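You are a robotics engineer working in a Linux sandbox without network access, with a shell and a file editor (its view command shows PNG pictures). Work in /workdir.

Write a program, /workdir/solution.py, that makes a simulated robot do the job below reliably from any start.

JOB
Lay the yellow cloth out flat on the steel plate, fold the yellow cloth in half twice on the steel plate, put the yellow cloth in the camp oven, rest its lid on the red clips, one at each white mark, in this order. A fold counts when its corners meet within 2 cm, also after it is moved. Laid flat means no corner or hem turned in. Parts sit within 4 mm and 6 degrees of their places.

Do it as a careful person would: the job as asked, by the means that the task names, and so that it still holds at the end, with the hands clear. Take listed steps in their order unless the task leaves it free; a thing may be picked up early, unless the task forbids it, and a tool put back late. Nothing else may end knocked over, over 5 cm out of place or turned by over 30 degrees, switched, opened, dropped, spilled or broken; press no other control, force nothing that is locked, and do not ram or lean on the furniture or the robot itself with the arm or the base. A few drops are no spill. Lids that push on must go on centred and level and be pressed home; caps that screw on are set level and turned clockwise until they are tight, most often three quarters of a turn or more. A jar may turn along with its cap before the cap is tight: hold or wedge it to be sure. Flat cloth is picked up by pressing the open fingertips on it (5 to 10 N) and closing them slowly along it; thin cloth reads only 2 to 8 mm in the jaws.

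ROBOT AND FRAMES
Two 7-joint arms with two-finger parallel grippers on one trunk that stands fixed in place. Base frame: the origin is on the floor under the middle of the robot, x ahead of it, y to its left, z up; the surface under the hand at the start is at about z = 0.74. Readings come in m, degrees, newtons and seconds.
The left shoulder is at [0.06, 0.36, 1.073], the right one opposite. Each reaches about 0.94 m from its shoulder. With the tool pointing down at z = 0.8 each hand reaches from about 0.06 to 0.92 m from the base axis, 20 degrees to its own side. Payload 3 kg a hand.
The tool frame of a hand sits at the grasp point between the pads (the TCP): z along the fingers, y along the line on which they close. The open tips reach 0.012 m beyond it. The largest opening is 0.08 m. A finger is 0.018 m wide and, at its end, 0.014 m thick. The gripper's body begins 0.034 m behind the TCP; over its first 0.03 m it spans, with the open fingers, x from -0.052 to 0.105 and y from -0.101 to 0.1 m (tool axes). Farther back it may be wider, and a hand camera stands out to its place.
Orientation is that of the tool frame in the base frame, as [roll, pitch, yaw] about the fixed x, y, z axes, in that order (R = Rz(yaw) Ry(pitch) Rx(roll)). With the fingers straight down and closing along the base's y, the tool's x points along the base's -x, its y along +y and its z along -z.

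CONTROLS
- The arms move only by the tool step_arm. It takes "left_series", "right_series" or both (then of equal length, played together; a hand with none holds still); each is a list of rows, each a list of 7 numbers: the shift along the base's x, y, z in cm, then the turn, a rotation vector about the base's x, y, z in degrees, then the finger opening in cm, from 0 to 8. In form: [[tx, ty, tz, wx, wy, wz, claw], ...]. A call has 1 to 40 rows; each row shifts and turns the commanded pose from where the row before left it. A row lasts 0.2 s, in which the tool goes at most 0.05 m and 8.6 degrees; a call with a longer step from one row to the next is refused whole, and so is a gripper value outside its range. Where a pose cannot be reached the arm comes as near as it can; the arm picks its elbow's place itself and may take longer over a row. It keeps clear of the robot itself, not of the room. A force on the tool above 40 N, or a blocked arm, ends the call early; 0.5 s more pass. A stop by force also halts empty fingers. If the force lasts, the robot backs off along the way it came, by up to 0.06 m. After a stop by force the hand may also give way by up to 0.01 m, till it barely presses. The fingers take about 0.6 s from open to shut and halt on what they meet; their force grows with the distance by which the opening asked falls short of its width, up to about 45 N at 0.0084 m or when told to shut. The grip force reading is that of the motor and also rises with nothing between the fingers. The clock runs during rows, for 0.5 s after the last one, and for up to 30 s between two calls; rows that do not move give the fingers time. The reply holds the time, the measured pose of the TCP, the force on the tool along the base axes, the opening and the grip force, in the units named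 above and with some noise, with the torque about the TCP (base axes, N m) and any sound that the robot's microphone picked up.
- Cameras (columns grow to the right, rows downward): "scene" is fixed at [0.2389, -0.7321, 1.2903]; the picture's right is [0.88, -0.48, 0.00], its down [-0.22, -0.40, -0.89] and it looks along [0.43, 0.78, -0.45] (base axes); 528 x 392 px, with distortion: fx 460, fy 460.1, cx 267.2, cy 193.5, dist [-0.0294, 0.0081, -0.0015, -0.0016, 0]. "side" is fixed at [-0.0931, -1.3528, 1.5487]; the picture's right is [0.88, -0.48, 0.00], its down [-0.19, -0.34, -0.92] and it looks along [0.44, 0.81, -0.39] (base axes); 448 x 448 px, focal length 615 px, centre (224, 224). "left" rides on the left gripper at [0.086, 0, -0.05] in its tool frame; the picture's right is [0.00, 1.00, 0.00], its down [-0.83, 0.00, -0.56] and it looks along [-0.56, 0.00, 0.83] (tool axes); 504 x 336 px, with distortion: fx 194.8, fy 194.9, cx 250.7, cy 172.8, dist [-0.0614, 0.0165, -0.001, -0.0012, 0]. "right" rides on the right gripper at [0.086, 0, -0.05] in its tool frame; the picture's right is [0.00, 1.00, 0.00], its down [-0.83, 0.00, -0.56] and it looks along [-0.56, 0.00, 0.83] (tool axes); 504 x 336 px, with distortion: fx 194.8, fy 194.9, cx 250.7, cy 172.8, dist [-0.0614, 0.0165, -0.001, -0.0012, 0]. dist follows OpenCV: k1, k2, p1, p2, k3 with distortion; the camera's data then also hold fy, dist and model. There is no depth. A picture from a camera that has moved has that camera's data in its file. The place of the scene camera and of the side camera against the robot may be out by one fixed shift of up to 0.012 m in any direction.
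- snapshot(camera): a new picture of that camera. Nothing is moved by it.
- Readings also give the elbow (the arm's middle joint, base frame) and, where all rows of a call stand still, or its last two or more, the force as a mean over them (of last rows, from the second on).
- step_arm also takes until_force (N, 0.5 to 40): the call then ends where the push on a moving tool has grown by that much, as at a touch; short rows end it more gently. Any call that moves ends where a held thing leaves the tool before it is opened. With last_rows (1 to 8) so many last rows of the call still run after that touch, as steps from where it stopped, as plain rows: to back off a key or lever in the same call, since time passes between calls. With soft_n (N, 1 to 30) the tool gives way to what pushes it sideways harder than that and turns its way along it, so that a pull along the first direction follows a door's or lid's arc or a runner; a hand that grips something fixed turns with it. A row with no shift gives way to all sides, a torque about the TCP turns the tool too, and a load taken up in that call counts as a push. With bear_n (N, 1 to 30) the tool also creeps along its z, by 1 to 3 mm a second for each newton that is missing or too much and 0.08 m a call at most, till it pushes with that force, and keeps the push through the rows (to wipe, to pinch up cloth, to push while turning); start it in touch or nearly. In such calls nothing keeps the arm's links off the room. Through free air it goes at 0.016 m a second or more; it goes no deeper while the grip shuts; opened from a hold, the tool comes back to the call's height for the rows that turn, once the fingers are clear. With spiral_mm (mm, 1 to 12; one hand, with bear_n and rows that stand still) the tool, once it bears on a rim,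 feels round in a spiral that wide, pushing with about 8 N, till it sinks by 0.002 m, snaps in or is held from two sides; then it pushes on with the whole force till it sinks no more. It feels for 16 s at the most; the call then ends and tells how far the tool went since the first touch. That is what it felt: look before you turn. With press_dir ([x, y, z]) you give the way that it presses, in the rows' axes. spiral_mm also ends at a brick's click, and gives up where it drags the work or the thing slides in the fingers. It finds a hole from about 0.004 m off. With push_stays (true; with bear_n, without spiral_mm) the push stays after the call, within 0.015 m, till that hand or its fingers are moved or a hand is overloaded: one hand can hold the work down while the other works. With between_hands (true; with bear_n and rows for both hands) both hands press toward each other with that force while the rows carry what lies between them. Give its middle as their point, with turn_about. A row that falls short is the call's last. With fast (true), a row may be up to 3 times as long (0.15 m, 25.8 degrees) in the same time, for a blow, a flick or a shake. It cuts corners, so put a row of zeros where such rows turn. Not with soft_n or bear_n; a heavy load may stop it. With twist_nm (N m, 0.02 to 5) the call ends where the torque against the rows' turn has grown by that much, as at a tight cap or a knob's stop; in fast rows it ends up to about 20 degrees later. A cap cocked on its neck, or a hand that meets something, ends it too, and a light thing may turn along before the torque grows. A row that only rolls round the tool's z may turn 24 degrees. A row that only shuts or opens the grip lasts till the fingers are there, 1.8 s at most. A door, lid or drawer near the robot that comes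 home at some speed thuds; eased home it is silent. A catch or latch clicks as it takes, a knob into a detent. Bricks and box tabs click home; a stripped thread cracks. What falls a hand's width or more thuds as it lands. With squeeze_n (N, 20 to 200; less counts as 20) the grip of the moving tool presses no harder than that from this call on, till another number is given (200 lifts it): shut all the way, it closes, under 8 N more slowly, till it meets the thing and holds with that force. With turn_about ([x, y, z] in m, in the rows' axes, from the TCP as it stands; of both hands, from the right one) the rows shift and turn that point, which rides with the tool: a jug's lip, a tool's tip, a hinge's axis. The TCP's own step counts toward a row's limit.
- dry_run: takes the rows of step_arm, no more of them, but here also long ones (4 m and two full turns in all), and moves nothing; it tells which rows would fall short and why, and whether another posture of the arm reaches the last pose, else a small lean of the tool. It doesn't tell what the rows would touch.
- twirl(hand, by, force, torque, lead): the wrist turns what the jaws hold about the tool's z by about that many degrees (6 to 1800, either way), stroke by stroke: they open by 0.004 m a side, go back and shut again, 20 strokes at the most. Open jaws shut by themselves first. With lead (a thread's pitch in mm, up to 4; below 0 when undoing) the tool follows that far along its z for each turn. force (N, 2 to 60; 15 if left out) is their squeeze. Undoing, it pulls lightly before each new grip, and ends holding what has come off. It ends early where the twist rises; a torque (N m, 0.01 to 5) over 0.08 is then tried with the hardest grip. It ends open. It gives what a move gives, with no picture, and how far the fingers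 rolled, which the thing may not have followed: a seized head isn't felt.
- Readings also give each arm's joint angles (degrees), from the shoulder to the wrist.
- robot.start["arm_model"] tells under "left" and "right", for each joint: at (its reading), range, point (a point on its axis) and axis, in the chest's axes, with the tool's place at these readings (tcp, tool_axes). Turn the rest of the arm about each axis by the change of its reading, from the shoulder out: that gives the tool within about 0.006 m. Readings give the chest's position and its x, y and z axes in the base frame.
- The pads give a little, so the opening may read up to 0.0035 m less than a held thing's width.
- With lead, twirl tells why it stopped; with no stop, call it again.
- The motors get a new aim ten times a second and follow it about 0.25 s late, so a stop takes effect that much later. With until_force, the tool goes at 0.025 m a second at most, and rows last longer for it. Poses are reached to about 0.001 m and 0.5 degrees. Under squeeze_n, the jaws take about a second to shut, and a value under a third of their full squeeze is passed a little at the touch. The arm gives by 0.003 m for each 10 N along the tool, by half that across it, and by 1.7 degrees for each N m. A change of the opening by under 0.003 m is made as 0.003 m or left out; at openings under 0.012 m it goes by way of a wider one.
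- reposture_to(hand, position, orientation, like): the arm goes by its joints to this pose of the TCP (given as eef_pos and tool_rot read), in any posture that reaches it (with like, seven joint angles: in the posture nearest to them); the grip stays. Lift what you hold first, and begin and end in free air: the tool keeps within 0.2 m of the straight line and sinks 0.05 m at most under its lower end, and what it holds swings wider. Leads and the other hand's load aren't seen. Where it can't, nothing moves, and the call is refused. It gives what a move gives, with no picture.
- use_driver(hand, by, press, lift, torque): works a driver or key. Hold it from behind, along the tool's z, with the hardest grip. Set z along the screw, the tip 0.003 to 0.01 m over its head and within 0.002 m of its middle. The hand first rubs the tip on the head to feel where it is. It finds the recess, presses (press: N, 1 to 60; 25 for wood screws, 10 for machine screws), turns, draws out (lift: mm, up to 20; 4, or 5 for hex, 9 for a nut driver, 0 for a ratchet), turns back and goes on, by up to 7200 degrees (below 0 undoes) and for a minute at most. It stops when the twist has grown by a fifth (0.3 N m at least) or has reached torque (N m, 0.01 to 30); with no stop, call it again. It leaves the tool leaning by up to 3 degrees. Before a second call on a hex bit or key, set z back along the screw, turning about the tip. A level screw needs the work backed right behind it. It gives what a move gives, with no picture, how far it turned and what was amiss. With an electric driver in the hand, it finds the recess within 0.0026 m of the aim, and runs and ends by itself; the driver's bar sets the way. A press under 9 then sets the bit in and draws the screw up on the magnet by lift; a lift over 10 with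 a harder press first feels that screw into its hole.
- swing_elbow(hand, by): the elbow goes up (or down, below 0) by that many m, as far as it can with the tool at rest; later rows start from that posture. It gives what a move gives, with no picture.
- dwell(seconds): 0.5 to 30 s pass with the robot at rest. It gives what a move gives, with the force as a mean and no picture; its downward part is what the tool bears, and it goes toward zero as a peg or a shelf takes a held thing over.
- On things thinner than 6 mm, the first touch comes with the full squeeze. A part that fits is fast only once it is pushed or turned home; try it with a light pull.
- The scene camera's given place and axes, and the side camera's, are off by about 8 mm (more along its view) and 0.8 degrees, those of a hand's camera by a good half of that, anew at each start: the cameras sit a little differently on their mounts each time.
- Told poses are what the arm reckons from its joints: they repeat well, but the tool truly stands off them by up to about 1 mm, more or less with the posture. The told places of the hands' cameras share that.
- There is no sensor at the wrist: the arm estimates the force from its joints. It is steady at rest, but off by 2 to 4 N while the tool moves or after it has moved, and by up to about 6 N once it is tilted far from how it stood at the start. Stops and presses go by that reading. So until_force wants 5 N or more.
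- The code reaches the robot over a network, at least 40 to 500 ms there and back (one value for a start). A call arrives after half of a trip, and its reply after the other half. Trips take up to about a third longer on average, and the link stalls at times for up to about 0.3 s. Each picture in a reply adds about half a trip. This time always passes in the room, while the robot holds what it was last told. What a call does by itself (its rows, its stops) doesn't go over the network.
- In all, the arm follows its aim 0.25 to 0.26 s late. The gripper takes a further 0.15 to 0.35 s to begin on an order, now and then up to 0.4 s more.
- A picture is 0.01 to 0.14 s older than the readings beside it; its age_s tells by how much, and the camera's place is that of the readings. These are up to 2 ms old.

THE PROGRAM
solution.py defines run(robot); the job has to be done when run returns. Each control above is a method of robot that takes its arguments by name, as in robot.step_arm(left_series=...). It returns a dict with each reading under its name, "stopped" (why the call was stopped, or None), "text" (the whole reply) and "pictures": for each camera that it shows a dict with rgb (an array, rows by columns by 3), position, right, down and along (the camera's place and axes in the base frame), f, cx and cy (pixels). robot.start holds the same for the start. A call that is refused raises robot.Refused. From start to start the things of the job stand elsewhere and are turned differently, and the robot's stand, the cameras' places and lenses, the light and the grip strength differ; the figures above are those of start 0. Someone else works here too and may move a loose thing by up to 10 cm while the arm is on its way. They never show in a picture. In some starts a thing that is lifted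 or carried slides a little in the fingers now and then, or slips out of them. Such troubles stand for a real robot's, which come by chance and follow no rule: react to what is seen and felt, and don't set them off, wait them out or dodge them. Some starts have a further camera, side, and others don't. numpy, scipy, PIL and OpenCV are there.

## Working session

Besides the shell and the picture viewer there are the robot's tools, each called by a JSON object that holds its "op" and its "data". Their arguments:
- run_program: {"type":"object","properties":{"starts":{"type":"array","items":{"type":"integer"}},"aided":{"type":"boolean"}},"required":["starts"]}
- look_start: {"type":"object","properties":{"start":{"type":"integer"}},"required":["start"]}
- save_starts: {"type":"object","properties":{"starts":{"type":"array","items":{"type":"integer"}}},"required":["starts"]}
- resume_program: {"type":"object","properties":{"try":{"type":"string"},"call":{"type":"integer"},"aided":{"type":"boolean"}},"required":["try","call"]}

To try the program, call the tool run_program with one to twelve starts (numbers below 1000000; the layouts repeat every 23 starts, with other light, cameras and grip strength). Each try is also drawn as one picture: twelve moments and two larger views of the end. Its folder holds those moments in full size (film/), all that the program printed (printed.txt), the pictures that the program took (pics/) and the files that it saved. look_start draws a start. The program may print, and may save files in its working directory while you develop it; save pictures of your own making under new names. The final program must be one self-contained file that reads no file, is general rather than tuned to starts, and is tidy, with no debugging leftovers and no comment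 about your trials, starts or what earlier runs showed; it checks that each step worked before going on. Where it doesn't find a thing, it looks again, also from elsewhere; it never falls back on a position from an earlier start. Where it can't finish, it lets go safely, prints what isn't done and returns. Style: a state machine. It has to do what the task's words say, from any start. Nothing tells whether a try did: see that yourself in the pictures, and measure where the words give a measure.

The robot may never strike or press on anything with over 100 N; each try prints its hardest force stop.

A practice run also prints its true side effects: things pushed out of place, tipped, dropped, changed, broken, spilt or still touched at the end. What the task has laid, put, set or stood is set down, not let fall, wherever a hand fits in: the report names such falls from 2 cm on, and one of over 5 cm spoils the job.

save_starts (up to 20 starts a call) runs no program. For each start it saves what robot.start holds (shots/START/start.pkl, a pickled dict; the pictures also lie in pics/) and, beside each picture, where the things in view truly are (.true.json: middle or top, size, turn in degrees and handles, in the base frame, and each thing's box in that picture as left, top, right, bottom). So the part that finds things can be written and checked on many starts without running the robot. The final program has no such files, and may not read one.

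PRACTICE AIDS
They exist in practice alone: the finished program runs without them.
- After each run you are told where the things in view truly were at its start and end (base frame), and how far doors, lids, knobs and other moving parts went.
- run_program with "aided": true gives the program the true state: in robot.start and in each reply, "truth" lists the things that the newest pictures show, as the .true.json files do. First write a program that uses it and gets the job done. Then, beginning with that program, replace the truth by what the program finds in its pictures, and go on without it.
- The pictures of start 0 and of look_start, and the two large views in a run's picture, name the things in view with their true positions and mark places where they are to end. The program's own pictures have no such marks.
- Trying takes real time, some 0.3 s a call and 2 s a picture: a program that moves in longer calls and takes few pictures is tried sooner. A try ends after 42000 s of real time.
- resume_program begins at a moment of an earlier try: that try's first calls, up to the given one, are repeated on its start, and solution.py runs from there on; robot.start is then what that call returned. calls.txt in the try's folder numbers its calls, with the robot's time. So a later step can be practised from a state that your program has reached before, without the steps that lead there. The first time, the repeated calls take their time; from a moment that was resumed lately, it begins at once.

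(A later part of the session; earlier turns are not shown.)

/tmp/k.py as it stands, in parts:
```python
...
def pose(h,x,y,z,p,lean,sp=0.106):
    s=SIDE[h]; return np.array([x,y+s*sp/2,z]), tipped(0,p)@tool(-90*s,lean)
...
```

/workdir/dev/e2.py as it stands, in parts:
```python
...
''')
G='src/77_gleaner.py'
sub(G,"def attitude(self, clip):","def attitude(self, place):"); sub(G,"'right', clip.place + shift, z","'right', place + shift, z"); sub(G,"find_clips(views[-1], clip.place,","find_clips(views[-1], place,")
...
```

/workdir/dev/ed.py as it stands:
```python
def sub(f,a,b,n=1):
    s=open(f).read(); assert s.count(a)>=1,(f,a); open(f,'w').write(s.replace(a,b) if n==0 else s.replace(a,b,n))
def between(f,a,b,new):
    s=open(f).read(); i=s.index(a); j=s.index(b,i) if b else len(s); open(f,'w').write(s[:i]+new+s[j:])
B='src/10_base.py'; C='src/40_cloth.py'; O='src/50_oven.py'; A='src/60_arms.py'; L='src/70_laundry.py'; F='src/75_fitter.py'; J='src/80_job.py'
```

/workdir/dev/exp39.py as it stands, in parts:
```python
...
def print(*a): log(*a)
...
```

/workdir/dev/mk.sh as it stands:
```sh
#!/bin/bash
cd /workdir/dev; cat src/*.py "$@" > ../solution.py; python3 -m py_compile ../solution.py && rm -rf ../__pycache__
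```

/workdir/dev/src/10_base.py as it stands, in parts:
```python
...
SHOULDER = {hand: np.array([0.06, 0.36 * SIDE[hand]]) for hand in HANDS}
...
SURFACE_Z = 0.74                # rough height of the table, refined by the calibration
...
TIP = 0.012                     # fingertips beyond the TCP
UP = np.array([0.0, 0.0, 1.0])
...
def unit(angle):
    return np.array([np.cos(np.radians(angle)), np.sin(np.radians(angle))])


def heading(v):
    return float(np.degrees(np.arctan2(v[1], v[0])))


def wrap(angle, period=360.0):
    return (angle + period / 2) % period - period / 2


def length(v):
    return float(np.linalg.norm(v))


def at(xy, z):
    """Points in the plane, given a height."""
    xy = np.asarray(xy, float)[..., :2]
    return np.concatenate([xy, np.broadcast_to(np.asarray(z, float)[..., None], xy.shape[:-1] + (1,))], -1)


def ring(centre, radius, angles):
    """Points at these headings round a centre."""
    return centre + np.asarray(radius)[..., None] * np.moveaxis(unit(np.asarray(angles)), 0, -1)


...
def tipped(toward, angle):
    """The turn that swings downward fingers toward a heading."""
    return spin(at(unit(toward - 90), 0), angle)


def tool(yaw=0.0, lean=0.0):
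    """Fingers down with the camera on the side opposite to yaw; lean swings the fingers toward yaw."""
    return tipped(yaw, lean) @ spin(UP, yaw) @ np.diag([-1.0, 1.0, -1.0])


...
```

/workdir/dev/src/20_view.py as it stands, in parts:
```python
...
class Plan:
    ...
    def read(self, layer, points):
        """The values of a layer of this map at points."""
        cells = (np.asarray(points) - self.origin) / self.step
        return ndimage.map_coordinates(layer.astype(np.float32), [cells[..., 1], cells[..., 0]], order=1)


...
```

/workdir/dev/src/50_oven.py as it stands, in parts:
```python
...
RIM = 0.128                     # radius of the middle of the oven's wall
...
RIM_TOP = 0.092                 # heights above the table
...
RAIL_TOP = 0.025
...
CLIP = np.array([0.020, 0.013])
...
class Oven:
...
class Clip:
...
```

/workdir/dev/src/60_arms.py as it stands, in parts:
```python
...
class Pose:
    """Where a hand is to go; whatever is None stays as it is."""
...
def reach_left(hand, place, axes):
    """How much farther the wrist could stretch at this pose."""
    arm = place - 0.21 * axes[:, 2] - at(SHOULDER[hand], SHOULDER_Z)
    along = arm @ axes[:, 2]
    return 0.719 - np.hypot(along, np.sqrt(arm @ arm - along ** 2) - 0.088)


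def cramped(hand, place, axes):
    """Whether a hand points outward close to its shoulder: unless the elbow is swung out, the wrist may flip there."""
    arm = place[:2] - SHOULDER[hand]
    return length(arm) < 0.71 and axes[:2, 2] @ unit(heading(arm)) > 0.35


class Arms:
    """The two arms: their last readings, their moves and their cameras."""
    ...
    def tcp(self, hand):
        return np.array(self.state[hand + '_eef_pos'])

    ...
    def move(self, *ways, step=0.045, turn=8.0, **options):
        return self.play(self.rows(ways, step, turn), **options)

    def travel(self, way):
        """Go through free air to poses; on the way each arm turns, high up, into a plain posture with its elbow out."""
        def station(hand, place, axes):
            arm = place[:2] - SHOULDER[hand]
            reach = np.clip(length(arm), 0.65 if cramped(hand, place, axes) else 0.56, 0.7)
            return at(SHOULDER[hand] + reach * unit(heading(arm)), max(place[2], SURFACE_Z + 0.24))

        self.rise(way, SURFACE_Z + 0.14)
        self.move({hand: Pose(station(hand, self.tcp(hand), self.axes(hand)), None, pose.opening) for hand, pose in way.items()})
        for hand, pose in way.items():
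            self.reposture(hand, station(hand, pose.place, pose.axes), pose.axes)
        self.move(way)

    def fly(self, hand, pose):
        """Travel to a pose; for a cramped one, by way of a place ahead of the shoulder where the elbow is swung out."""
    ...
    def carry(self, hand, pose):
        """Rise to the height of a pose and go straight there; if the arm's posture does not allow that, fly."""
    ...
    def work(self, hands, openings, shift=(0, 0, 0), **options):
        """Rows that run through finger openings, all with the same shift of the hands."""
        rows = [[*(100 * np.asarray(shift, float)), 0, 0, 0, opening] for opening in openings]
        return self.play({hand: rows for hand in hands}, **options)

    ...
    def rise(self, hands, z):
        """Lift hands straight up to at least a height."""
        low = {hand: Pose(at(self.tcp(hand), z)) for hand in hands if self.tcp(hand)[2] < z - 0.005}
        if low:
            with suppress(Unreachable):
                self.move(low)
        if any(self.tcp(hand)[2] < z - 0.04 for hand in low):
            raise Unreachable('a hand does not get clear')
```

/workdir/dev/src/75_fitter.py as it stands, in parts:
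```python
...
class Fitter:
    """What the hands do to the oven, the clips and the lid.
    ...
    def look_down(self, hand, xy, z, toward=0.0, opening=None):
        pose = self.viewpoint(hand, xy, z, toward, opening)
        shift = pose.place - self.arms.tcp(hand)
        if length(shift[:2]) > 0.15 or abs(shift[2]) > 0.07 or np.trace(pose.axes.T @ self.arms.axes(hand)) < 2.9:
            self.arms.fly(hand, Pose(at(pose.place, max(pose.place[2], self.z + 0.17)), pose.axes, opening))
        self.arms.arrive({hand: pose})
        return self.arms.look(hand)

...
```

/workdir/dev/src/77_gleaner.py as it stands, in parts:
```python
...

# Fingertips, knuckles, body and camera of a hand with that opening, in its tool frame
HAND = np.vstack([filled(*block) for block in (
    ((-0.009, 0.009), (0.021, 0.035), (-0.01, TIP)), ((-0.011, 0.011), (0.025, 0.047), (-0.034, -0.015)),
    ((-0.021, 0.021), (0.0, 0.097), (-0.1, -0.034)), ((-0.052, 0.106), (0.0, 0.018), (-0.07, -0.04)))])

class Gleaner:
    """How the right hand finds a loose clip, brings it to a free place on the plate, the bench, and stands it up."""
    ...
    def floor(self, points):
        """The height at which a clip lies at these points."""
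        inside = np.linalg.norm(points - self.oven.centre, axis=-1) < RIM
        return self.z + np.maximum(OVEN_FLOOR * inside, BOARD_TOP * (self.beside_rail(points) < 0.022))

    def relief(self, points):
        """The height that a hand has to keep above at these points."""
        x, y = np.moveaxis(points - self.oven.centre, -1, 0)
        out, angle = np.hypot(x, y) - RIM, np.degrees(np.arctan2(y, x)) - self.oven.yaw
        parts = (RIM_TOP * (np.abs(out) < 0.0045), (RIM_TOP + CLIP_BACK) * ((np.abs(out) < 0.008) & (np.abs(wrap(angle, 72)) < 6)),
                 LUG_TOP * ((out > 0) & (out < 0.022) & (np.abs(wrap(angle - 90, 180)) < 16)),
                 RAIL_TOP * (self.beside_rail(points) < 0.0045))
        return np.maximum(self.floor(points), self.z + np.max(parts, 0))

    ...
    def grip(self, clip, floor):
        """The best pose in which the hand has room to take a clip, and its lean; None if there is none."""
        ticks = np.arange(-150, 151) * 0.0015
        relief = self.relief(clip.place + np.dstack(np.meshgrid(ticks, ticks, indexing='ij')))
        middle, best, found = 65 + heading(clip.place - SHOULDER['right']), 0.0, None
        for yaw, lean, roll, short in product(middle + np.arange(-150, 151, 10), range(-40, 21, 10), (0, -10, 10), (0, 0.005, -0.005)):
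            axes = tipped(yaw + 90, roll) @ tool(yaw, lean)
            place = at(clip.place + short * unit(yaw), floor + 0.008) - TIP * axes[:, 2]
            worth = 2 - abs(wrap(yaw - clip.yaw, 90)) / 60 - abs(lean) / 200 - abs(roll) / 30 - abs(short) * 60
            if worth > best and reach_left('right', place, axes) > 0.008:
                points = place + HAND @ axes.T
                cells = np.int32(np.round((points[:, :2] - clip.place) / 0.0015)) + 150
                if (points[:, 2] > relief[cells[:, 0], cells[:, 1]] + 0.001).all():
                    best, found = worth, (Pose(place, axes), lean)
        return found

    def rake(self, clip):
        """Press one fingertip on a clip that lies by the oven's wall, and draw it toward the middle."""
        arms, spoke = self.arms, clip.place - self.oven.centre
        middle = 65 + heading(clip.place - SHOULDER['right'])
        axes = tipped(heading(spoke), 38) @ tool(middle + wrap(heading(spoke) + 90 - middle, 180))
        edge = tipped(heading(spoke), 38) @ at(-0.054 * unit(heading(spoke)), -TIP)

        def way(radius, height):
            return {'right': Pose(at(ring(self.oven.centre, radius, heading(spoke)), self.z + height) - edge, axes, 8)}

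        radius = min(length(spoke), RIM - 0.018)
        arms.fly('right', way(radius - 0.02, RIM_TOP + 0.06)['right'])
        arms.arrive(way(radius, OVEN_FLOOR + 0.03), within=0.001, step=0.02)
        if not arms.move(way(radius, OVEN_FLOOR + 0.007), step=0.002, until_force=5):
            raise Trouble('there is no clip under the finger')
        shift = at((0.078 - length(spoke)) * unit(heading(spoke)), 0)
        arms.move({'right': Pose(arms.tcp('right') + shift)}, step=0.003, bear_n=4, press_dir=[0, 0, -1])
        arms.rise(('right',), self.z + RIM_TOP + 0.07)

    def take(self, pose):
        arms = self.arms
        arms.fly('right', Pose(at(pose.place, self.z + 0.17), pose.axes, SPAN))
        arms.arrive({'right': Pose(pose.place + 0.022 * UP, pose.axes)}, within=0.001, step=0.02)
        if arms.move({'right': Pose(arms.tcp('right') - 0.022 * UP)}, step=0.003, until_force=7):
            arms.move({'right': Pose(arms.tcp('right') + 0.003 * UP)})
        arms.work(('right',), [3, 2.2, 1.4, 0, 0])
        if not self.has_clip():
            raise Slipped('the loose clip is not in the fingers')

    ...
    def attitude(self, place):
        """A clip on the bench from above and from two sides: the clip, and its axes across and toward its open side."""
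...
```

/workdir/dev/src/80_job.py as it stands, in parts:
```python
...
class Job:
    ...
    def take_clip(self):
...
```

{"op": "resume_program", "data": {"try": "134_start200", "call": 376, "aided": true}}

```text
start 200: the program crashed; ended at 2576 s after 1227 calls; force stops 0; side effects: none; picture: runs/139_start200/film.png
truly, at the start (base frame, m): yellow cloth middle [0.676, 0.537, 0.759], its own corners [[0.672, 0.545, 0.741], [0.682, 0.451, 0.746], [0.697, 0.455, 0.763], [0.602, 0.611, 0.741]], 29% lying open; steel plate top [0.765, 0.085, 0.74], turned -90.0 degrees; oven top [0.821, -0.274, 0.766], turned -89.0 degrees; camp oven middle [0.821, -0.274, 0.786], turned -89.0 degrees; rim clip middle [0.62, -0.116, 0.76], turned -88.0 degrees; rim clip middle [0.622, -0.17, 0.76], turned -88.0 degrees; rim clip middle [0.624, -0.224, 0.76], turned -88.0 degrees; rim clip middle [0.626, -0.278, 0.76], turned -88.0 degrees; rim clip middle [0.628, -0.332, 0.76], turned -88.0 degrees; camp oven lid middle [0.933, 0.465, 0.766], turned -87.0 degrees; clip board middle [0.624, -0.224, 0.752], turned -88.0 degrees
truly, at the end (base frame, m): yellow cloth middle [0.79, -0.274, 0.77], its own corners [[0.742, -0.355, 0.77], [0.743, -0.352, 0.774], [0.739, -0.35, 0.776], [0.742, -0.352, 0.767]], 26% lying open; steel plate top [0.765, 0.085, 0.74], turned -90.0 degrees; oven top [0.793, -0.276, 0.766], turned -102.0 degrees; camp oven middle [0.793, -0.276, 0.786], turned -102.0 degrees; rim clip middle [0.665, -0.289, 0.827], turned 96.0 degrees; rim clip middle [0.74, -0.16, 0.827], turned -155.0 degrees; rim clip middle [0.766, -0.401, 0.827], turned 168.0 degrees; rim clip middle [0.885, -0.19, 0.827], turned 133.0 degrees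; rim clip middle [0.902, -0.339, 0.827], turned 62.0 degrees; camp oven lid middle [0.933, 0.465, 0.766], turned -87.0 degrees; clip board middle [0.624, -0.224, 0.752], turned -88.0 degrees
drop
drop
drop
drop
the loose clip is not in the fingers
drop
Traceback (most recent call last):
  File "solution.py", line 2348, in run
    log('OUT',*OUT); _print(*OUT)
                     ^^^^^^
NameError: name '_print' is not defined. Did you mean: 'print'?
```

```bash
cd /workdir/dev; sed -i 's/; _print(\*OUT)/; print(*OUT)/' exp45.py; grep -E '^(OUT|ATT|stray|clip|mark)' ../runs/139_start200/log.txt | cut -c1-900; grep -n -B3 -A1 'Traceback' ../runs/139_start200/log.txt | grep -v '^--' | cut -c1-150 | tail -22
```

```text
clip [-1.8  0.9] 0.8 [19.7 12.5]
stray (681 -76) 0.739 [-1.9  0.2] -1.0 [18.5 17.7] [0.683, -0.076, 0.746] 90
ATT U/135:70 U/-135:74 U/45:74
ATT 136/U:269 136/-134:888 136/D:1378
ATT U/135:93 U/45:97 U/-135:101
ATT 135/D:201 135/45:937 135/U:1110
clip [-0.8  0.8] 0.9 [20.1 13.1]
mark -30 r-2.3 t0.4
clip [-1.9  0.8] -0.7 [19.7 12.6]
stray (850 -209) 0.765 [-0.9  0.7] -3.5 [20.4 15.5] [0.851, -0.21, 0.776] 176
ATT 93/U:579 93/D:1227 93/-177:1475
ATT -135/U:199 -135/D:1157 -135/-45:1201
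ATT U/45:81 U/135:83 U/-45:89
ATT 135/-135:464 135/U:1360 135/D:2490
ATT -136/D:131 -136/U:817 -136/134:1387
clip [-1.6  0.1] -1.5 [20.  13.2]
mark 42 r-1.7 t3.4
clip [-1.7  0.7] 0.4 [19.7 12.4]
stray (719 -494) 0.739 [-2.1  1.3] -0.1 [18.3 17.7] [0.721, -0.495, 0.746] 90
ATT U/135:66 U/45:68 U/-45:73
ATT 135/D:174 135/45:900 135/U:1080
clip [-1.4  0.4] 0.5 [20.  13.2]
mark -101 r-0.1 t-1.5
clip [-1.4  0.7] -0.5 [19.7 12.5]
stray (706 -310) 0.765 [-2.2  0.1] 1.0 [20.9 20.8] [0.708, -0.31, 0.772] 90
stray (710 -309) 0.765 [-2.4  0.8] -1.5 [21.2 20.7] [0.712, -0.31, 0.772] 90
stray (711 -309) 0.765 [-2.4  0.5] 1.6 [20.9 20.6] [0.713, -0.309, 0.772] 90
stray (710 -308) 0.765 [-3.2  0.5] 0.3 [21.2 20.7] [0.713, -0.309, 0.772] 90
stray (711 -308) 0.765 [-2.5  0.5] -0.7 [21.1 20.9] [0.714, -0.308, 0.772] 90
stray (714 -306) 0.765 [-3.2  0.8] -0.7 [21.1 20.5] [0.717, -0.307, 0.772] 90
stray (714 -306) 0.765 [-2.8  0. ] 0.3 [21.2 20.7] [0.717, -0.306, 0.772] 90
stray (714 -306) 0.765 [-2.8  0.1] -0.4 [20.9 20.6] [0.717, -0.306, 0.772] 90
stray (714 -306) 0.765 [-2.3  0.9] 0.3 [21.1 21. ] [0.716, -0.307, 0.772] 90
stray (714 -306) 0.765 [-3.  -0.1] -1.5 [20.9 20.8] [0.717, -0.306, 0.772] 90
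stray (714 -306) 0.765 [-3.1 -0.1] -0.0 [21.1 20.7] [0.717, -0.306, 0.772] 90
stray (714 -306) 0.765 [-2.6  0.3] -1.7 [21.1 21. ] [0.717, -0.306, 0.772] 90
stray (713 -306) 0.765 [-2.8  0.2] 1.3 [20.9 20.7] [0.716, -0.306, 0.772] 90
stray (714 -305) 0.765 [-2.7  0.6] -1.5 [21.1 20.5] [0.717, -0.306, 0.772] 90
stray (714 -305) 0.765 [-2.9  1.1] -0.7 [21.2 20.5] [0.717, -0.306, 0.772] 90
stray (714 -305) 0.765 [-3.   0.2] -0.7 [20.9 20.7] [0.717, -0.305, 0.772] 90
stray (714 -305) 0.765 [-2.7  1.2] -0.7 [20.9 20.7] [0.717, -0.306, 0.772] 90
stray (714 -305) 0.765 [-2.5  0.1] 0.1 [21.  20.7] [0.717, -0.305, 0.772] 90
stray (714 -305) 0.765 [-3.   0.3] 0.3 [21.1 20.7] [0.717, -0.305, 0.772] 90
stray (714 -304) 0.765 [-2.9  0.9] -1.5 [21.  20.4] [0.717, -0.305, 0.772] 90
stray (714 -305) 0.765 [-2.5  0.4] -0.5 [21.3 21. ] [0.716, -0.305, 0.772] 90
stray (714 -304) 0.765 [-2.8  0.3] -0.7 [20.9 20.9] [0.717, -0.304, 0.772] 90
stray (713 -304) 0.765 [-2.6  0.2] 0.3 [21.  20.5] [0.716, -0.304, 0.772] 90
stray (714 -304) 0.765 [-2.3  0.2] 0.3 [21.  20.7] [0.716, -0.304, 0.772] 90
stray (714 -303) 0.765 [-2.5  0.9] 0.0 [20.8 20.7] [0.716, -0.304, 0.772] 90
stray (714 -303) 0.765 [-2.1  0.4] -0.7 [20.9 20.6] [0.716, -0.303, 0.772] 90
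stray (714 -303) 0.765 [-3.1  1.1] 0.3 [21.1 20.7] [0.717, -0.304, 0.772] 90
stray (714 -303) 0.765 [-2.3  0.9] -0.7 [21.1 20.6] [0.716, -0.304, 0.772] 90
stray (714 -302) 0.765 [-2.7  0.7] 0.1 [20.8 20.7] [0.717, -0.303, 0.772] 90
stray (714 -302) 0.765 [-2.5  0.6] -0.7 [21.2 20.9] [0.717, -0.303, 0.772] 90
stray (714 -302) 0.765 [-2.6  0.7] 1.0 [21.2 20.9] [0.717, -0.303, 0.772] 90
stray (715 -302) 0.765 [-2.   0.8] -0.7 [21.  20.7] [0.717, -0.303, 0.772] 90
ATT U/47:58 U/-43:60 U/137:64
ATT 134/44:663 134/D:1841 134/U:2540
stray (683 -75) 0.739 [-2.3 -2.1] 29.6 [17.8 14.1] [0.685, -0.073, 0.75] 90
ATT 134/44:643 134/D:1986 134/U:2676
ATT -136/D:129 -136/U:838 -136/134:1335
clip [-2.3  0.2] -0.7 [19.9 13.1]
mark 114 r0.9 t1.6
clip [-1.6  0.6] -0.2 [19.8 12.5]
stray (860 -271) 0.765 [-0.9  1.5] -1.4 [21.8 20.7] [0.861, -0.272, 0.775] 99
ATT U/45:67 U/135:69 U/-45:74
ATT 134/-136:501 134/U:1407 134/D:2540
ATT -136/D:118 -136/U:786 -136/134:1345
clip [-2.   0.3] -0.7 [19.8 13.3]
mark -174 r3.0 t-0.1
OUT | D230,120 !set_clip S r228 AU/135:70 A136/U:269 AU/135:93 A135/D:201 0 /0.9 | D105,30 !set_clip S r89 A93/U:579 S r291 A-135/U:199 AU/45:81 A135/-135:464 A-136/D:131 0 /1.5 | D165,-140 !set_clip S r230 AU/135:66 A135/D:174 0 /1.4 | D100,200 !set_clip S r91 rake S r88 rake S r87 rake S r87 rake S r85 rake S r83 rake S r82 rake S r82 rake S r83 rake S r82 rake S r83 rake S r82 rake S r83 rake S r82 rake S r82 rake S r82 rake S r82 rake S r82 rake S r82 rake S r82 rake S r82 rake S r81 rake S r82 rake S r82 rake S r82 rake S r81 rake S r81 rake S r82 rake S r81 rake S r81 rake S r81 rake S r80 AU/47:58 A134/44:663 !stand_clip S r228 A134/44:643 A-136/D:129 0 /0.1 | D30,0 !set_clip S r70 AU/45:67 A134/-136:501 A-136/D:118 0 /1.9 5 clips r2 t2 z0 a2
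181:Traceback (most recent call last):
182-  File "solution.py", line 2342, in run
358-  1224.8 r(613 -224 797) q52/-114/31 y182 w18.5 F(-1 -1 -0)  
359-  1227.0 r(664 -382 876) q54/-121/17 y180 w18.5 F(-2 -1 0)  
360-  1228.8 r(664 -381 876) q54/-121/17 y180 w40.4 F(-2 -1 0)  
361:Traceback (most recent call last):
362-  File "solution.py", line 2342, in run
463-  1365.6 r(612 -169 798) q52/-111/35 y182 w18.5 F(-2 -1 0)  
464-  1367.7 r(697 -311 876) q62/-55/60 y180 w18.5 F(-1 0 1)  
465-  1369.4 r(697 -310 876) q63/-55/60 y180 w40.4 F(-1 0 1)  
466:Traceback (most recent call last):
467-  File "solution.py", line 2342, in run
964-  2244.5 r(617 -35 779) q33/-68/14 y44 w41.6 F(-1 -1 0)  
965-  2246.8 r(617 -35 757) q30/-70/12 y44 w41.6 F(0 -1 -0) {'until_force': 7} 
966-  2248.7 r(617 -35 757) q30/-70/12 y44 w0.0 F(-0 -1 -0)  
967:Traceback (most recent call last):
968-  File "solution.py", line 2343, in run
1081-  2411.4 r(610 -116 798) q52/-109/38 y182 w17.9 F(-1 -1 -0)  
1082-  2414.1 r(821 -275 876) q54/-83/36 y180 w17.9 F(-2 -2 -1)  
1083-  2415.8 r(821 -275 876) q54/-83/37 y180 w40.0 F(-2 -1 -1)  
1084:Traceback (most recent call last):
1085-  File "solution.py", line 2342, in run
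```

```bash
cd /workdir/dev; grep -n -A9 '^stray (706 -310)' ../runs/139_start200/log.txt | cut -c1-170;  grep -n -A9 '^stray (710 -309)' ../runs/139_start200/log.txt | cut -c1-170; grep -B1 '^stray (706 -310)' ../runs/139_start200/log.txt | head -1 | cut -c1-60; grep -B1 '^stray (714 -306)' ../runs/139_start200/log.txt | head -1 | cut -c1-60
```

```text
483:stray (706 -310) 0.765 [-2.2  0.1] 1.0 [20.9 20.8] [0.708, -0.31, 0.772] 90
484-  1384.7 r(707 -297 980) q69/-74/33 y180 w80.0 F(-1 -1 -1)  
485-  1389.3 r(691 -316 934) q-13/-1/106 y112 w80.0 F(1 0 -0)  
486-  1391.2 r(673 -324 838) q-12/-1/92 y112 w80.0 F(0 0 0)  
487-  1394.2 r(674 -323 822) q-13/0/91 y112 w80.0 F(-0 0 3) {'until_force': 5} stopped in row 11 (right hand): the force on the tool changed by as much as was asked; the 
488-  1395.9 r(686 -318 823) q-13/0/94 y112 w79.3 F(-3 -1 8) {'bear_n': 4, 'press_dir': [0, 0, -1]} 
489-  1397.0 r(686 -318 899) q-13/-1/100 y112 w80.0 F(0 1 0)  
490-  1398.9 r(686 -318 979) q-12/-2/109 y112 w80.0 F(0 0 1)  
491-  1402.9 r(702 -259 990) q25/-34/15 y181 w80.0 F(-2 -2 -1)  
492-  1406.8 r(656 -309 946) q68/-81/26 y180 w80.0 F(-1 -1 -0)  
497:stray (710 -309) 0.765 [-2.4  0.8] -1.5 [21.2 20.7] [0.712, -0.31, 0.772] 90
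498-  1412.6 r(707 -295 980) q69/-74/33 y180 w80.0 F(-0 -1 0)  
499-  1417.0 r(695 -315 934) q-13/-1/106 y112 w80.0 F(-0 1 3)  
500-  1419.0 r(677 -324 838) q-14/0/93 y112 w80.0 F(1 2 1)  
501-  1421.9 r(678 -322 822) q-14/0/92 y112 w80.0 F(1 1 4) {'until_force': 5} stopped in row 11 (right hand): the force on the tool changed by as much as was asked; the c
502-  1423.4 r(686 -319 823) q-13/0/94 y112 w79.2 F(-1 0 7) {'bear_n': 4, 'press_dir': [0, 0, -1]} 
503-  1424.6 r(686 -318 899) q-13/-1/100 y112 w80.0 F(-0 0 1)  
504-  1425.7 r(686 -318 981) q-13/-2/109 y112 w80.0 F(0 1 1)  
505-  1429.7 r(702 -258 990) q25/-34/15 y181 w80.0 F(-0 -2 -1)  
506-  1433.0 r(660 -309 944) q68/-81/26 y180 w80.0 F(-1 -1 0)  
look 71 find_clip right 1382.6 (735 -359 770)(736 -356 773)(
look 81 find_clip right 1512.8 (738 -357 770)(740 -354 774)(
```

```bash
cd /workdir/dev; cat > e3.py <<'E'
from ed import *
G='src/77_gleaner.py'
sub(G,"((-0.021, 0.021), (0.0, 0.097), (-0.1, -0.034))","((-0.019, 0.019), (0.0, 0.094), (-0.1, -0.034))")
sub(G,"RIM_TOP * (np.abs(out) < 0.0045)","RIM_TOP * (np.abs(out) < 0.0037)")
between(G,"        middle, best, found = 65","    def rake(",'''        middle = 65 + heading(clip.place - SHOULDER['right'])

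        def cost(choice):
            yaw, lean, roll, short = choice
            return abs(wrap(yaw - clip.yaw, 90)) / 60 + abs(lean) / 200 + abs(roll) / 30 + abs(short) * 80

        choices = product(middle + np.arange(-150, 151, 10), range(-40, 21, 5), (-10, 0, 10), np.arange(-2, 3) * 0.004)
        for yaw, lean, roll, short in sorted(choices, key=cost):
            axes = tipped(yaw + 90, roll) @ tool(yaw, lean)
            place = at(clip.place + short * unit(yaw), floor + 0.0075) - TIP * axes[:, 2]
            points = place + HAND @ axes.T
            cells = np.int32(np.round((points[:, :2] - clip.place) / 0.0015)) + 150
            if (points[:, 2] > relief[cells[:, 0], cells[:, 1]] + 0.001).all() and reach_left('right', place, axes) > 0.008:
                return Pose(place, axes), lean
        return None

''')
sub(G,"arms.tcp('right') + 0.003 * UP)})","arms.tcp('right') + 0.002 * UP)})")
E
python3 e3.py; cat > t_grip.py <<'E'
exec(open('lib.py').read())
import time
class P: z=0.74; brink=-0.22
class Fi: arms=None
g=Gleaner(Fi,P); g.oven=Oven(np.array([0.808,-0.25]),-102); g.rail=(np.array([0.61,-0.22]),np.array([0,1.0]))
for a in range(0,360,30):
    out=[]
    for r in (0.07,0.085,0.093,0.1,0.14,0.15,0.17,0.19,0.21):
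        p=ring(g.oven.centre,r,a); t=time.time(); G=g.grip(Clip(p,20,CLIP),float(g.floor(p)))
        out.append('   --   ' if G is None else '%4.0f/%3d'%(attitude('right',G[0].axes)[2],G[1]))
    print('%3d'%a,*out,'%.1fs'%(time.time()-t))
E
python3 t_grip.py
```

```text
  0  193/-35  183/-35  182/-40  182/-40    --       --       --       --       --    0.7s
 30   25/ 20  206/-35  206/-40    --       --       --       --       --       --    0.7s
 60  227/-40    --       --       --       --       --       --       --       --    0.7s
 90   89/ 20    --       --       --       --     124/-40  -54/ 20  127/-25  -62/  0 0.1s
120  -72/-35  -60/-30  -60/-40  -59/-40    --       --     -64/ 20  -62/  0  109/-25 0.0s
150  147/ 15  -32/-30    --       --       --     112/-40  173/-35    4/ 20   -4/-15 0.1s
180  184/ 20    --       --       --       --       --       --     226/-35   -3/ 20 0.2s
210   31/-20   31/-30    --       --       --     218/-40   17/ 20   16/  0  -84/-30 0.0s
240   59/-20   58/-35    --       --       --     213/-40   22/ 20   20/  5   19/  0 0.0s
270   98/-25   87/-35   86/-40    --       --     -88/-40  110/ 20  109/  0  107/  0 0.0s
300  109/-35  118/-35  117/-40    --       --       --       --       --       --    0.7s
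330  140/-30  150/-30  149/-40  149/-40    --       --       --       --       --    0.7s
```

```bash
cd /workdir/dev; cat > e4.py <<'E'
from ed import *
G='src/77_gleaner.py'
sub(G,", ((-0.052, 0.106), (0.0, 0.018), (-0.07, -0.04)))])",", ((-0.052, -0.02), (0.0, 0.015), (-0.08, -0.04)),\n    ((0.072, 0.105), (0.0, 0.015), (-0.065, -0.035)), ((0.02, 0.072), (0.0, 0.006), (-0.11, -0.075)))])")
sub(G,"# Fingertips, knuckles, body and camera of a hand with that opening, in its tool frame","# Fingertips, knuckles, body, back box, camera and camera stalk of a hand with that opening, in its tool frame")
sub(G,"product(middle + np.arange(-150, 151, 10), range","product(np.minimum(middle + np.arange(-160, 161, 10), 240), range")
E
python3 e4.py; python3 t_grip.py
```

```text
  0  193/-35  183/-35  182/-40  182/-40    --       --       --       --       --    0.7s
 30   25/ 20  206/-35  206/-40    --       --       --       --       --       --    0.7s
 60  237/-25  238/-40  238/-40    --       --       --       --       --       --    0.7s
 90  -81/-35    --       --       --       --     114/-20  -54/ 20  -73/  0  -72/  0 0.0s
120  -72/-35  -60/-30  -60/-40  -59/-40  124/-35  115/-10  106/  0  -72/  0  -71/  0 0.0s
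150  147/ 15  -32/-30    --       --       --     132/-20  143/  0    4/ 20   -4/-15 0.1s
180  184/ 20    --       --       --       --     195/-30  186/-10  236/-35   -3/ 20 0.2s
210   31/-20   31/-30    --       --     209/-20  198/-25  197/  0   16/  0  -84/-30 0.0s
240   59/-20   58/-35    --       --     224/-15  223/-10   22/ 20   20/  5   19/  0 0.0s
270   98/-25   87/-35   86/-40    --     -77/-15  -68/-15  110/ 20  109/  0  107/  0 0.0s
300  109/-35  118/-35  117/-40    --       --       --       --       --       --    0.7s
330  140/-30  150/-30  149/-40  149/-40    --       --       --       --       --    0.7s
```

```bash
cd /workdir/dev; sed -i "s/reach_left('right', place, axes) > 0.008/reach_left('right', place, axes) > 0.003/" src/77_gleaner.py; cat > exp46.py <<'E'
def run(robot):
    arms=Arms(robot); T=robot.start['truth']
    class P: z=0.7405; brink=-0.22
    F=Fitter(arms,P); g=Gleaner(F,P); o=[t for t in T if t['name']=='camp oven'][0]; g.oven=Oven(np.array(o['centre'][:2]),o['yaw'])
    clips=[t for t in T if t['name']=='rim clip']; arms.move({'left':Pose(np.array([0.5,0.45,1.0]))})
    def where(p):
        F.look_down('right',g.oven.centre-[0.03,0],P.z+0.3,opening=8)
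        t=min([t for t in arms.truth if t['name']=='rim clip'],key=lambda t:length(t['centre'][:2]-p)); q=np.array(t['centre'][:2])
        print('r%.0f z%.0f t%d'%(1000*length(q-g.oven.centre),1000*t['centre'][2],t['tilt']),end=' -> '); return Clip(q,t['yaw'],CLIP)
    for c,(a,lean) in zip(clips,((180,-30),(240,20),(130,-45))):
        c=Clip(np.array(c['centre'][:2]),c['yaw'],CLIP); F.look_down('right',c.place,P.z+0.155,0,3.2); F.take_clip(c,P.z+RAIL_TOP,0)
        p=ring(g.oven.centre,0.108,a); ax=tool(180,lean)
        arms.carry('right',Pose(at(p,P.z+RIM_TOP+0.04)-TIP*ax[:,2],ax)); arms.work(('right',),[4]*4); c=where(p)
        for k in range(2):
            if length(c.place-g.oven.centre)>0.085:
                try: g.rake(c)
                except Trouble as t: print(t)
                c=where(c.place)
        print()
E
./mk.sh tail0.py exp46.py
```

```text
(no output)
```

{"op": "run_program", "data": {"starts": [0], "aided": true}}

```text
start 0: the program crashed; ended at 47 s after 33 calls; force stops 0; side effects: none; picture: runs/140_start0/film.png
truly, at the start (base frame, m): yellow cloth middle [0.676, 0.537, 0.759], its own corners [[0.672, 0.545, 0.741], [0.682, 0.451, 0.746], [0.697, 0.455, 0.763], [0.602, 0.611, 0.741]], 29% lying open; steel plate top [0.765, 0.085, 0.74], turned -90.0 degrees; oven top [0.825, -0.208, 0.766], turned -99.0 degrees; camp oven middle [0.825, -0.208, 0.786], turned -99.0 degrees; rim clip middle [0.591, -0.112, 0.76], turned -87.0 degrees; rim clip middle [0.594, -0.166, 0.76], turned -87.0 degrees; rim clip middle [0.597, -0.22, 0.76], turned -87.0 degrees; rim clip middle [0.6, -0.274, 0.76], turned -87.0 degrees; rim clip middle [0.603, -0.328, 0.76], turned -87.0 degrees; camp oven lid middle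 [0.945, 0.444, 0.766], turned -88.0 degrees; clip board middle [0.597, -0.22, 0.752], turned -87.0 degrees
truly, at the end (base frame, m): yellow cloth middle [0.676, 0.537, 0.759], its own corners [[0.672, 0.545, 0.741], [0.682, 0.451, 0.746], [0.697, 0.455, 0.763], [0.602, 0.611, 0.741]], 29% lying open; steel plate top [0.765, 0.085, 0.74], turned -90.0 degrees; oven top [0.825, -0.208, 0.766], turned -99.0 degrees; camp oven middle [0.825, -0.208, 0.786], turned -99.0 degrees; rim clip middle [0.735, -0.209, 0.772], turned -90.0 degrees; rim clip middle [0.594, -0.166, 0.76], turned -87.0 degrees; rim clip middle [0.597, -0.22, 0.76], turned -87.0 degrees; rim clip middle [0.6, -0.274, 0.76], turned -87.0 degrees; rim clip middle [0.603, -0.328, 0.76], turned -87.0 degrees; camp oven lid middle [0.945, 0.444, 0.766], turned -88.0 degrees; clip board middle [0.597, -0.22, 0.752], turned -87.0 degrees; care kit board middle [0.965, -0.355, 0.594], turned -90.0 degrees
r106 z776 t0 -> a pose is out of reach
Traceback (most recent call last):
  File "solution.py", line 2353, in run
    c=where(c.place)
  File "solution.py", line 2342, in where
    F.look_down('right',g.oven.centre-[0.03,0],P.z+0.3,opening=8)
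    ~~~~~~~~~~~^^^^^^^^^^^^^^^^^^^^^^^^^^^^^^^^^^^^^^^^^^^^^^^^^^
  File "solution.py", line 1367, in look_down
    self.arms.fly(hand, Pose(at(pose.place, max(pose.place[2], self.z + 0.17)), pose.axes, opening))
    ~~~~~~~~~~~~~^^^^^^^^^^^^^^^^^^^^^^^^^^^^^^^^^^^^^^^^^^^^^^^^^^^^^^^^^^^^^^^^^^^^^^^^^^^^^^^^^^^
  File "solution.py", line 899, in fly
    self.travel({hand: Pose(ahead, tool(180 - SIDE[hand], -30), pose.opening)})
    ~~~~~~~~~~~^^^^^^^^^^^^^^^^^^^^^^^^^^^^^^^^^^^^^^^^^^^^^^^^^^^^^^^^^^^^^^^^
  File "solution.py", line 889, in travel
    self.move({hand: Pose(station(hand, self.tcp(hand), self.axes(hand)), None, pose.opening) for hand, pose in way.items()})
    ~~~~~~~~~^^^^^^^^^^^^^^^^^^^^^^^^^^^^^^^^^^^^^^^^^^^^^^^^^^^^^^^^^^^^^^^^^^^^^^^^^^^^^^^^^^^^^^^^^^^^^^^^^^^^^^^^^^^^^^^^
  File "solution.py", line 879, in move
    return self.play(self.rows(ways, step, turn), **options)
           ~~~~~~~~~^^^^^^^^^^^^^^^^^^^^^^^^^^^^^^^^^^^^^^^^
  File "solution.py", line 2251, in _p
    try: return _play(self,series,**o)
                ~~~~~^^^^^^^^^^^^^^^^^
  File "solution.py", line 875, in play
    raise Unreachable('a pose is out of reach')
<run_path>.Unreachable: a pose is out of reach
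```

```bash
cd /workdir/dev; tail -12 ../runs/140_start0/log.txt | cut -c1-260
```

```text
look 2  right 31.2 (672 545 741)(682 451 746)(697 455 763)(602 611 741) 0.29 0.793
  32.1 r(743 -208 980) q65/-76/41 y180 w80.2 F(0 1 -3)  
REFUSED [-43.5, 43.5, 64.6, 107.2, -75.8, 40.6, -119.8]
REFUSED [-43.5, 43.5, 64.6, 107.2, -75.8, 40.6, -119.8]
  37.0 r(702 -210 980) q36/-21/124 y93 w80.2 F(0 0 1)  
  38.0 r(703 -210 935) q26/-14/121 y90 w80.2 F(0 1 0)  
  39.7 r(685 -209 840) q27/-14/102 y91 w80.2 F(0 0 -0)  
  40.5 r(684 -209 839) q27/-14/101 y91 w80.2 F(0 1 0)  
  42.6 r(685 -209 829) q26/-14/101 y91 w80.2 F(2 1 2) {'until_force': 5} stopped in row 8 (right hand): the force on the tool changed by as much as was asked; the commanded pose now lies on the row's line, as far along as the tool got
  45.0 r(707 -209 825) q24/-14/113 y90 w80.2 F(1 -0 1) {'bear_n': 4, 'press_dir': [0, 0, -1]}  right hand out of reach, approached as far as the arm can: row 9 (row 9: the arm is stretched; short by 0.001 m and 0.0 degrees)
  46.0 r(708 -210 880) q12/-3/115 y90 w80.2 F(1 0 -0)  
  46.7 r(706 -209 902) q12/-3/120 y90 w80.2 F(-0 1 -0)   right hand out of reach, approached as far as the arm can: row 1 (row 1: the arm is stretched; short by 0.012 m and 0.0 degrees)
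```

```bash
cd /workdir/dev; cat > e5.py <<'E'
from ed import *
G='src/77_gleaner.py'
between(G,"        middle = 65 + heading(clip.place - SHOULDER['right'])\n        axes = tipped(heading(spoke), 38)","        def way(radius",'''        ahead = heading(clip.place - SHOULDER['right'])
        swing = tipped(heading(spoke), 32 + 7 * unit(heading(spoke) - ahead)[0])
        axes = swing @ tool(ahead + 65 + wrap(heading(spoke) + 25 - ahead, 180))
        edge = swing @ at(-0.054 * unit(heading(spoke)), -TIP)      # the back edge of the lower fingertip

''')
sub(G,"""        arms.move({'right': Pose(arms.tcp('right') + shift)}, step=0.003, bear_n=4, press_dir=[0, 0, -1])
""","""        with suppress(Unreachable):
            arms.move({'right': Pose(arms.tcp('right') + shift)}, step=0.003, bear_n=4, press_dir=[0, 0, -1])
""")
sub(G,"(0.078 - length(spoke))","(0.07 - length(spoke))")
between(A,"            reach = np.clip(length(arm), 0.65 if","        for hand, pose in way.items():\n            self.reposture",'''            reach = np.clip(length(arm), 0.65 if cramped(hand, place, axes) else 0.56, 0.7)
            spots = at(ring(SHOULDER[hand], np.linspace(reach, 0.5, 20), heading(arm)), max(place[2], SURFACE_Z + 0.24))
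            return next((spot for spot in spots if reach_left(hand, spot, axes) > 0.01), spots[-1])

        self.rise(way, SURFACE_Z + 0.14)
        with suppress(Unreachable):
            self.move({hand: Pose(station(hand, self.tcp(hand), self.axes(hand)), None, pose.opening) for hand, pose in way.items()})
''')
E
python3 e5.py; ./mk.sh tail0.py exp46.py
```

```text
(no output)
```

{"op": "run_program", "data": {"starts": [0], "aided": true}}

```text
start 0: the program ran to its end; ended at 217 s after 151 calls; force stops 0; side effects: none; picture: runs/141_start0/film.png
truly, at the start (base frame, m): yellow cloth middle [0.676, 0.537, 0.759], its own corners [[0.672, 0.545, 0.741], [0.682, 0.451, 0.746], [0.697, 0.455, 0.763], [0.602, 0.611, 0.741]], 29% lying open; steel plate top [0.765, 0.085, 0.74], turned -90.0 degrees; oven top [0.825, -0.208, 0.766], turned -99.0 degrees; camp oven middle [0.825, -0.208, 0.786], turned -99.0 degrees; rim clip middle [0.591, -0.112, 0.76], turned -87.0 degrees; rim clip middle [0.594, -0.166, 0.76], turned -87.0 degrees; rim clip middle [0.597, -0.22, 0.76], turned -87.0 degrees; rim clip middle [0.6, -0.274, 0.76], turned -87.0 degrees; rim clip middle [0.603, -0.328, 0.76], turned -87.0 degrees; camp oven lid middle [0.945, 0.444, 0.766], turned -88.0 degrees; clip board middle [0.597, -0.22, 0.752], turned -87.0 degrees
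truly, at the end (base frame, m): yellow cloth middle [0.676, 0.537, 0.759], its own corners [[0.672, 0.545, 0.741], [0.682, 0.451, 0.746], [0.697, 0.455, 0.763], [0.602, 0.611, 0.741]], 29% lying open; steel plate top [0.765, 0.085, 0.74], turned -90.0 degrees; oven top [0.825, -0.208, 0.766], turned -99.0 degrees; camp oven middle [0.825, -0.208, 0.786], turned -99.0 degrees; rim clip middle [0.735, -0.209, 0.772], turned -90.0 degrees; rim clip middle [0.766, -0.287, 0.776], turned -175.0 degrees; rim clip middle [0.789, -0.129, 0.772], turned -66.0 degrees; rim clip middle [0.6, -0.274, 0.76], turned -87.0 degrees; rim clip middle [0.603, -0.328, 0.76], turned -87.0 degrees; camp oven lid middle [0.945, 0.444, 0.766], turned -88.0 degrees; clip board middle [0.597, -0.22, 0.752], turned -87.0 degrees; care kit board middle [0.965, -0.355, 0.594], turned -90.0 degrees
r105 z776 t0 -> r89 z772 t90 -> r90 z772 t90 -> 
r99 z776 t90 -> r99 z776 t90 -> r99 z776 t90 -> 
r96 z772 t90 -> r90 z772 t90 -> r87 z772 t90 ->
```

```bash
cd /workdir/dev; cat > e6.py <<'E'
from ed import *
G='src/77_gleaner.py'
between(G,"        swing = tipped(heading(spoke), 32","        arms.fly('right', way(radius",'''        axes = tipped(heading(spoke), 23) @ tool(ahead + 65 + wrap(heading(spoke) + 25 - ahead, 180), -13)
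        corner = axes @ (-0.009, 0.0065 * np.sign(axes[2, 1]), TIP)     # the lowest point of the outer pad

        def way(radius, height):
            return {'right': Pose(at(ring(self.oven.centre, radius, heading(spoke)), self.z + height) - corner, axes, 1.3)}

        radius = min(length(spoke) - 0.002, RIM - 0.018)
''')
sub(G,"Press one fingertip on a clip","Press the edge of one pad on a clip")
sub(G,"way(radius - 0.02, RIM_TOP + 0.06)","way(radius, RIM_TOP + 0.03)")
sub(G,"self.z + RIM_TOP + 0.07)","self.z + RIM_TOP + 0.04)")
sub(G,"(0.07 - length(spoke))","(0.076 - length(spoke))")
E
python3 e6.py; sed -i 's/ring(g.oven.centre,0.108,a)/ring(g.oven.centre,0.113,a)/' exp46.py; ./mk.sh tail0.py exp46.py
```

```text
(no output)
```

{"op": "run_program", "data": {"starts": [0], "aided": true}}

```text
start 0: the program ran to its end; ended at 167 s after 120 calls; force stops 0; side effects: none; picture: runs/142_start0/film.png
truly, at the start (base frame, m): yellow cloth middle [0.676, 0.537, 0.759], its own corners [[0.672, 0.545, 0.741], [0.682, 0.451, 0.746], [0.697, 0.455, 0.763], [0.602, 0.611, 0.741]], 29% lying open; steel plate top [0.765, 0.085, 0.74], turned -90.0 degrees; oven top [0.825, -0.208, 0.766], turned -99.0 degrees; camp oven middle [0.825, -0.208, 0.786], turned -99.0 degrees; rim clip middle [0.591, -0.112, 0.76], turned -87.0 degrees; rim clip middle [0.594, -0.166, 0.76], turned -87.0 degrees; rim clip middle [0.597, -0.22, 0.76], turned -87.0 degrees; rim clip middle [0.6, -0.274, 0.76], turned -87.0 degrees; rim clip middle [0.603, -0.328, 0.76], turned -87.0 degrees; camp oven lid middle [0.945, 0.444, 0.766], turned -88.0 degrees; clip board middle [0.597, -0.22, 0.752], turned -87.0 degrees
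truly, at the end (base frame, m): yellow cloth middle [0.676, 0.537, 0.759], its own corners [[0.672, 0.545, 0.741], [0.682, 0.451, 0.746], [0.697, 0.455, 0.763], [0.602, 0.611, 0.741]], 29% lying open; steel plate top [0.765, 0.085, 0.74], turned -90.0 degrees; oven top [0.825, -0.208, 0.766], turned -99.0 degrees; camp oven middle [0.825, -0.208, 0.786], turned -99.0 degrees; rim clip middle [0.731, -0.228, 0.772], turned -179.0 degrees; rim clip middle [0.8, -0.23, 0.776], turned -126.0 degrees; rim clip middle [0.776, -0.122, 0.772], turned -90.0 degrees; rim clip middle [0.6, -0.274, 0.76], turned -87.0 degrees; rim clip middle [0.603, -0.328, 0.76], turned -87.0 degrees; camp oven lid middle [0.945, 0.444, 0.766], turned -88.0 degrees; clip board middle [0.597, -0.22, 0.752], turned -87.0 degrees; care kit board middle [0.965, -0.355, 0.594], turned -90.0 degrees
r113 z776 t90 -> r97 z772 t90 -> r96 z772 t90 -> 
r33 z776 t0 -> 
r99 z772 t90 -> a pose is out of reach
r99 z772 t90 -> a pose is out of reach
r99 z772 t90 ->
```

```bash
cd /workdir/dev; grep -B2 -A2 "until_force': 5\|out of reach" ../runs/142_start0/log.txt | cut -c1-210 | head -30
```

```text
  37.8 r(729 -232 872) q-11/-4/86 y104 w12.9 F(1 1 -1)  
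  39.3 r(729 -233 806) q-10/-4/80 y104 w12.9 F(-0 1 -0)  
  41.7 r(729 -232 795) q-9/-4/80 y103 w12.9 F(1 2 -0) {'until_force': 5} stopped in row 9 (right hand): the force on the tool changed by as much as was asked; the commanded pose now lies on the row's line, as f
  44.9 r(764 -226 788) q-9/-3/93 y103 w12.9 F(1 -1 0) {'bear_n': 4, 'press_dir': [0, 0, -1]} 
  45.8 r(765 -226 872) q-9/-4/98 y103 w12.9 F(1 0 -1)  
--
  62.3 r(745 -232 805) q-9/-4/84 y105 w13.7 F(0 0 -0)  
  63.1 r(745 -232 807) q-9/-4/84 y105 w13.7 F(0 -0 -0)  
  66.2 r(745 -232 789) q-9/-4/82 y105 w13.7 F(1 -0 1) {'until_force': 5} stopped in row 12 (right hand): the force on the tool changed by as much as was asked; the commanded pose now lies on the row's line, as 
  68.5 r(765 -227 787) q-9/-4/92 y105 w13.3 F(0 0 2) {'bear_n': 4, 'press_dir': [0, 0, -1]} 
  69.5 r(765 -227 872) q-9/-5/96 y105 w13.7 F(-1 -0 -2)  
--
look 8  right 135.1 (672 545 741)(682 451 746)(697 455 763)(602 611 741) 0.29 0.793
  136.4 r(743 -208 980) q64/-76/40 y180 w13.3 F(2 1 -2)  
  140.8 r(763 -141 899) q16/3/100 y32 w13.3 F(-0 1 0)   right hand out of reach, approached as far as the arm can: row 3 (row 3: the arm is stretched; short by 0.03 m and 0.0 degrees)
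  142.4 r(728 -152 980) q19/4/93 y32 w80.2 F(1 0 1)  
  146.9 r(702 -258 990) q27/-36/15 y181 w80.2 F(1 -1 -1)  
--
look 9  right 150.8 (672 545 741)(682 451 746)(697 455 763)(602 611 741) 0.29 0.793
  152.3 r(744 -208 980) q64/-75/40 y180 w12.5 F(1 -1 -2)  
  157.0 r(762 -142 904) q15/4/101 y32 w12.5 F(2 2 -0)   right hand out of reach, approached as far as the arm can: row 3 (row 3: the arm is stretched; short by 0.036 m and 0.0 degrees)
  158.8 r(728 -152 980) q18/5/93 y32 w79.8 F(0 2 -1)  
  163.3 r(702 -258 989) q27/-36/15 y181 w79.8 F(1 -0 -2)  
```

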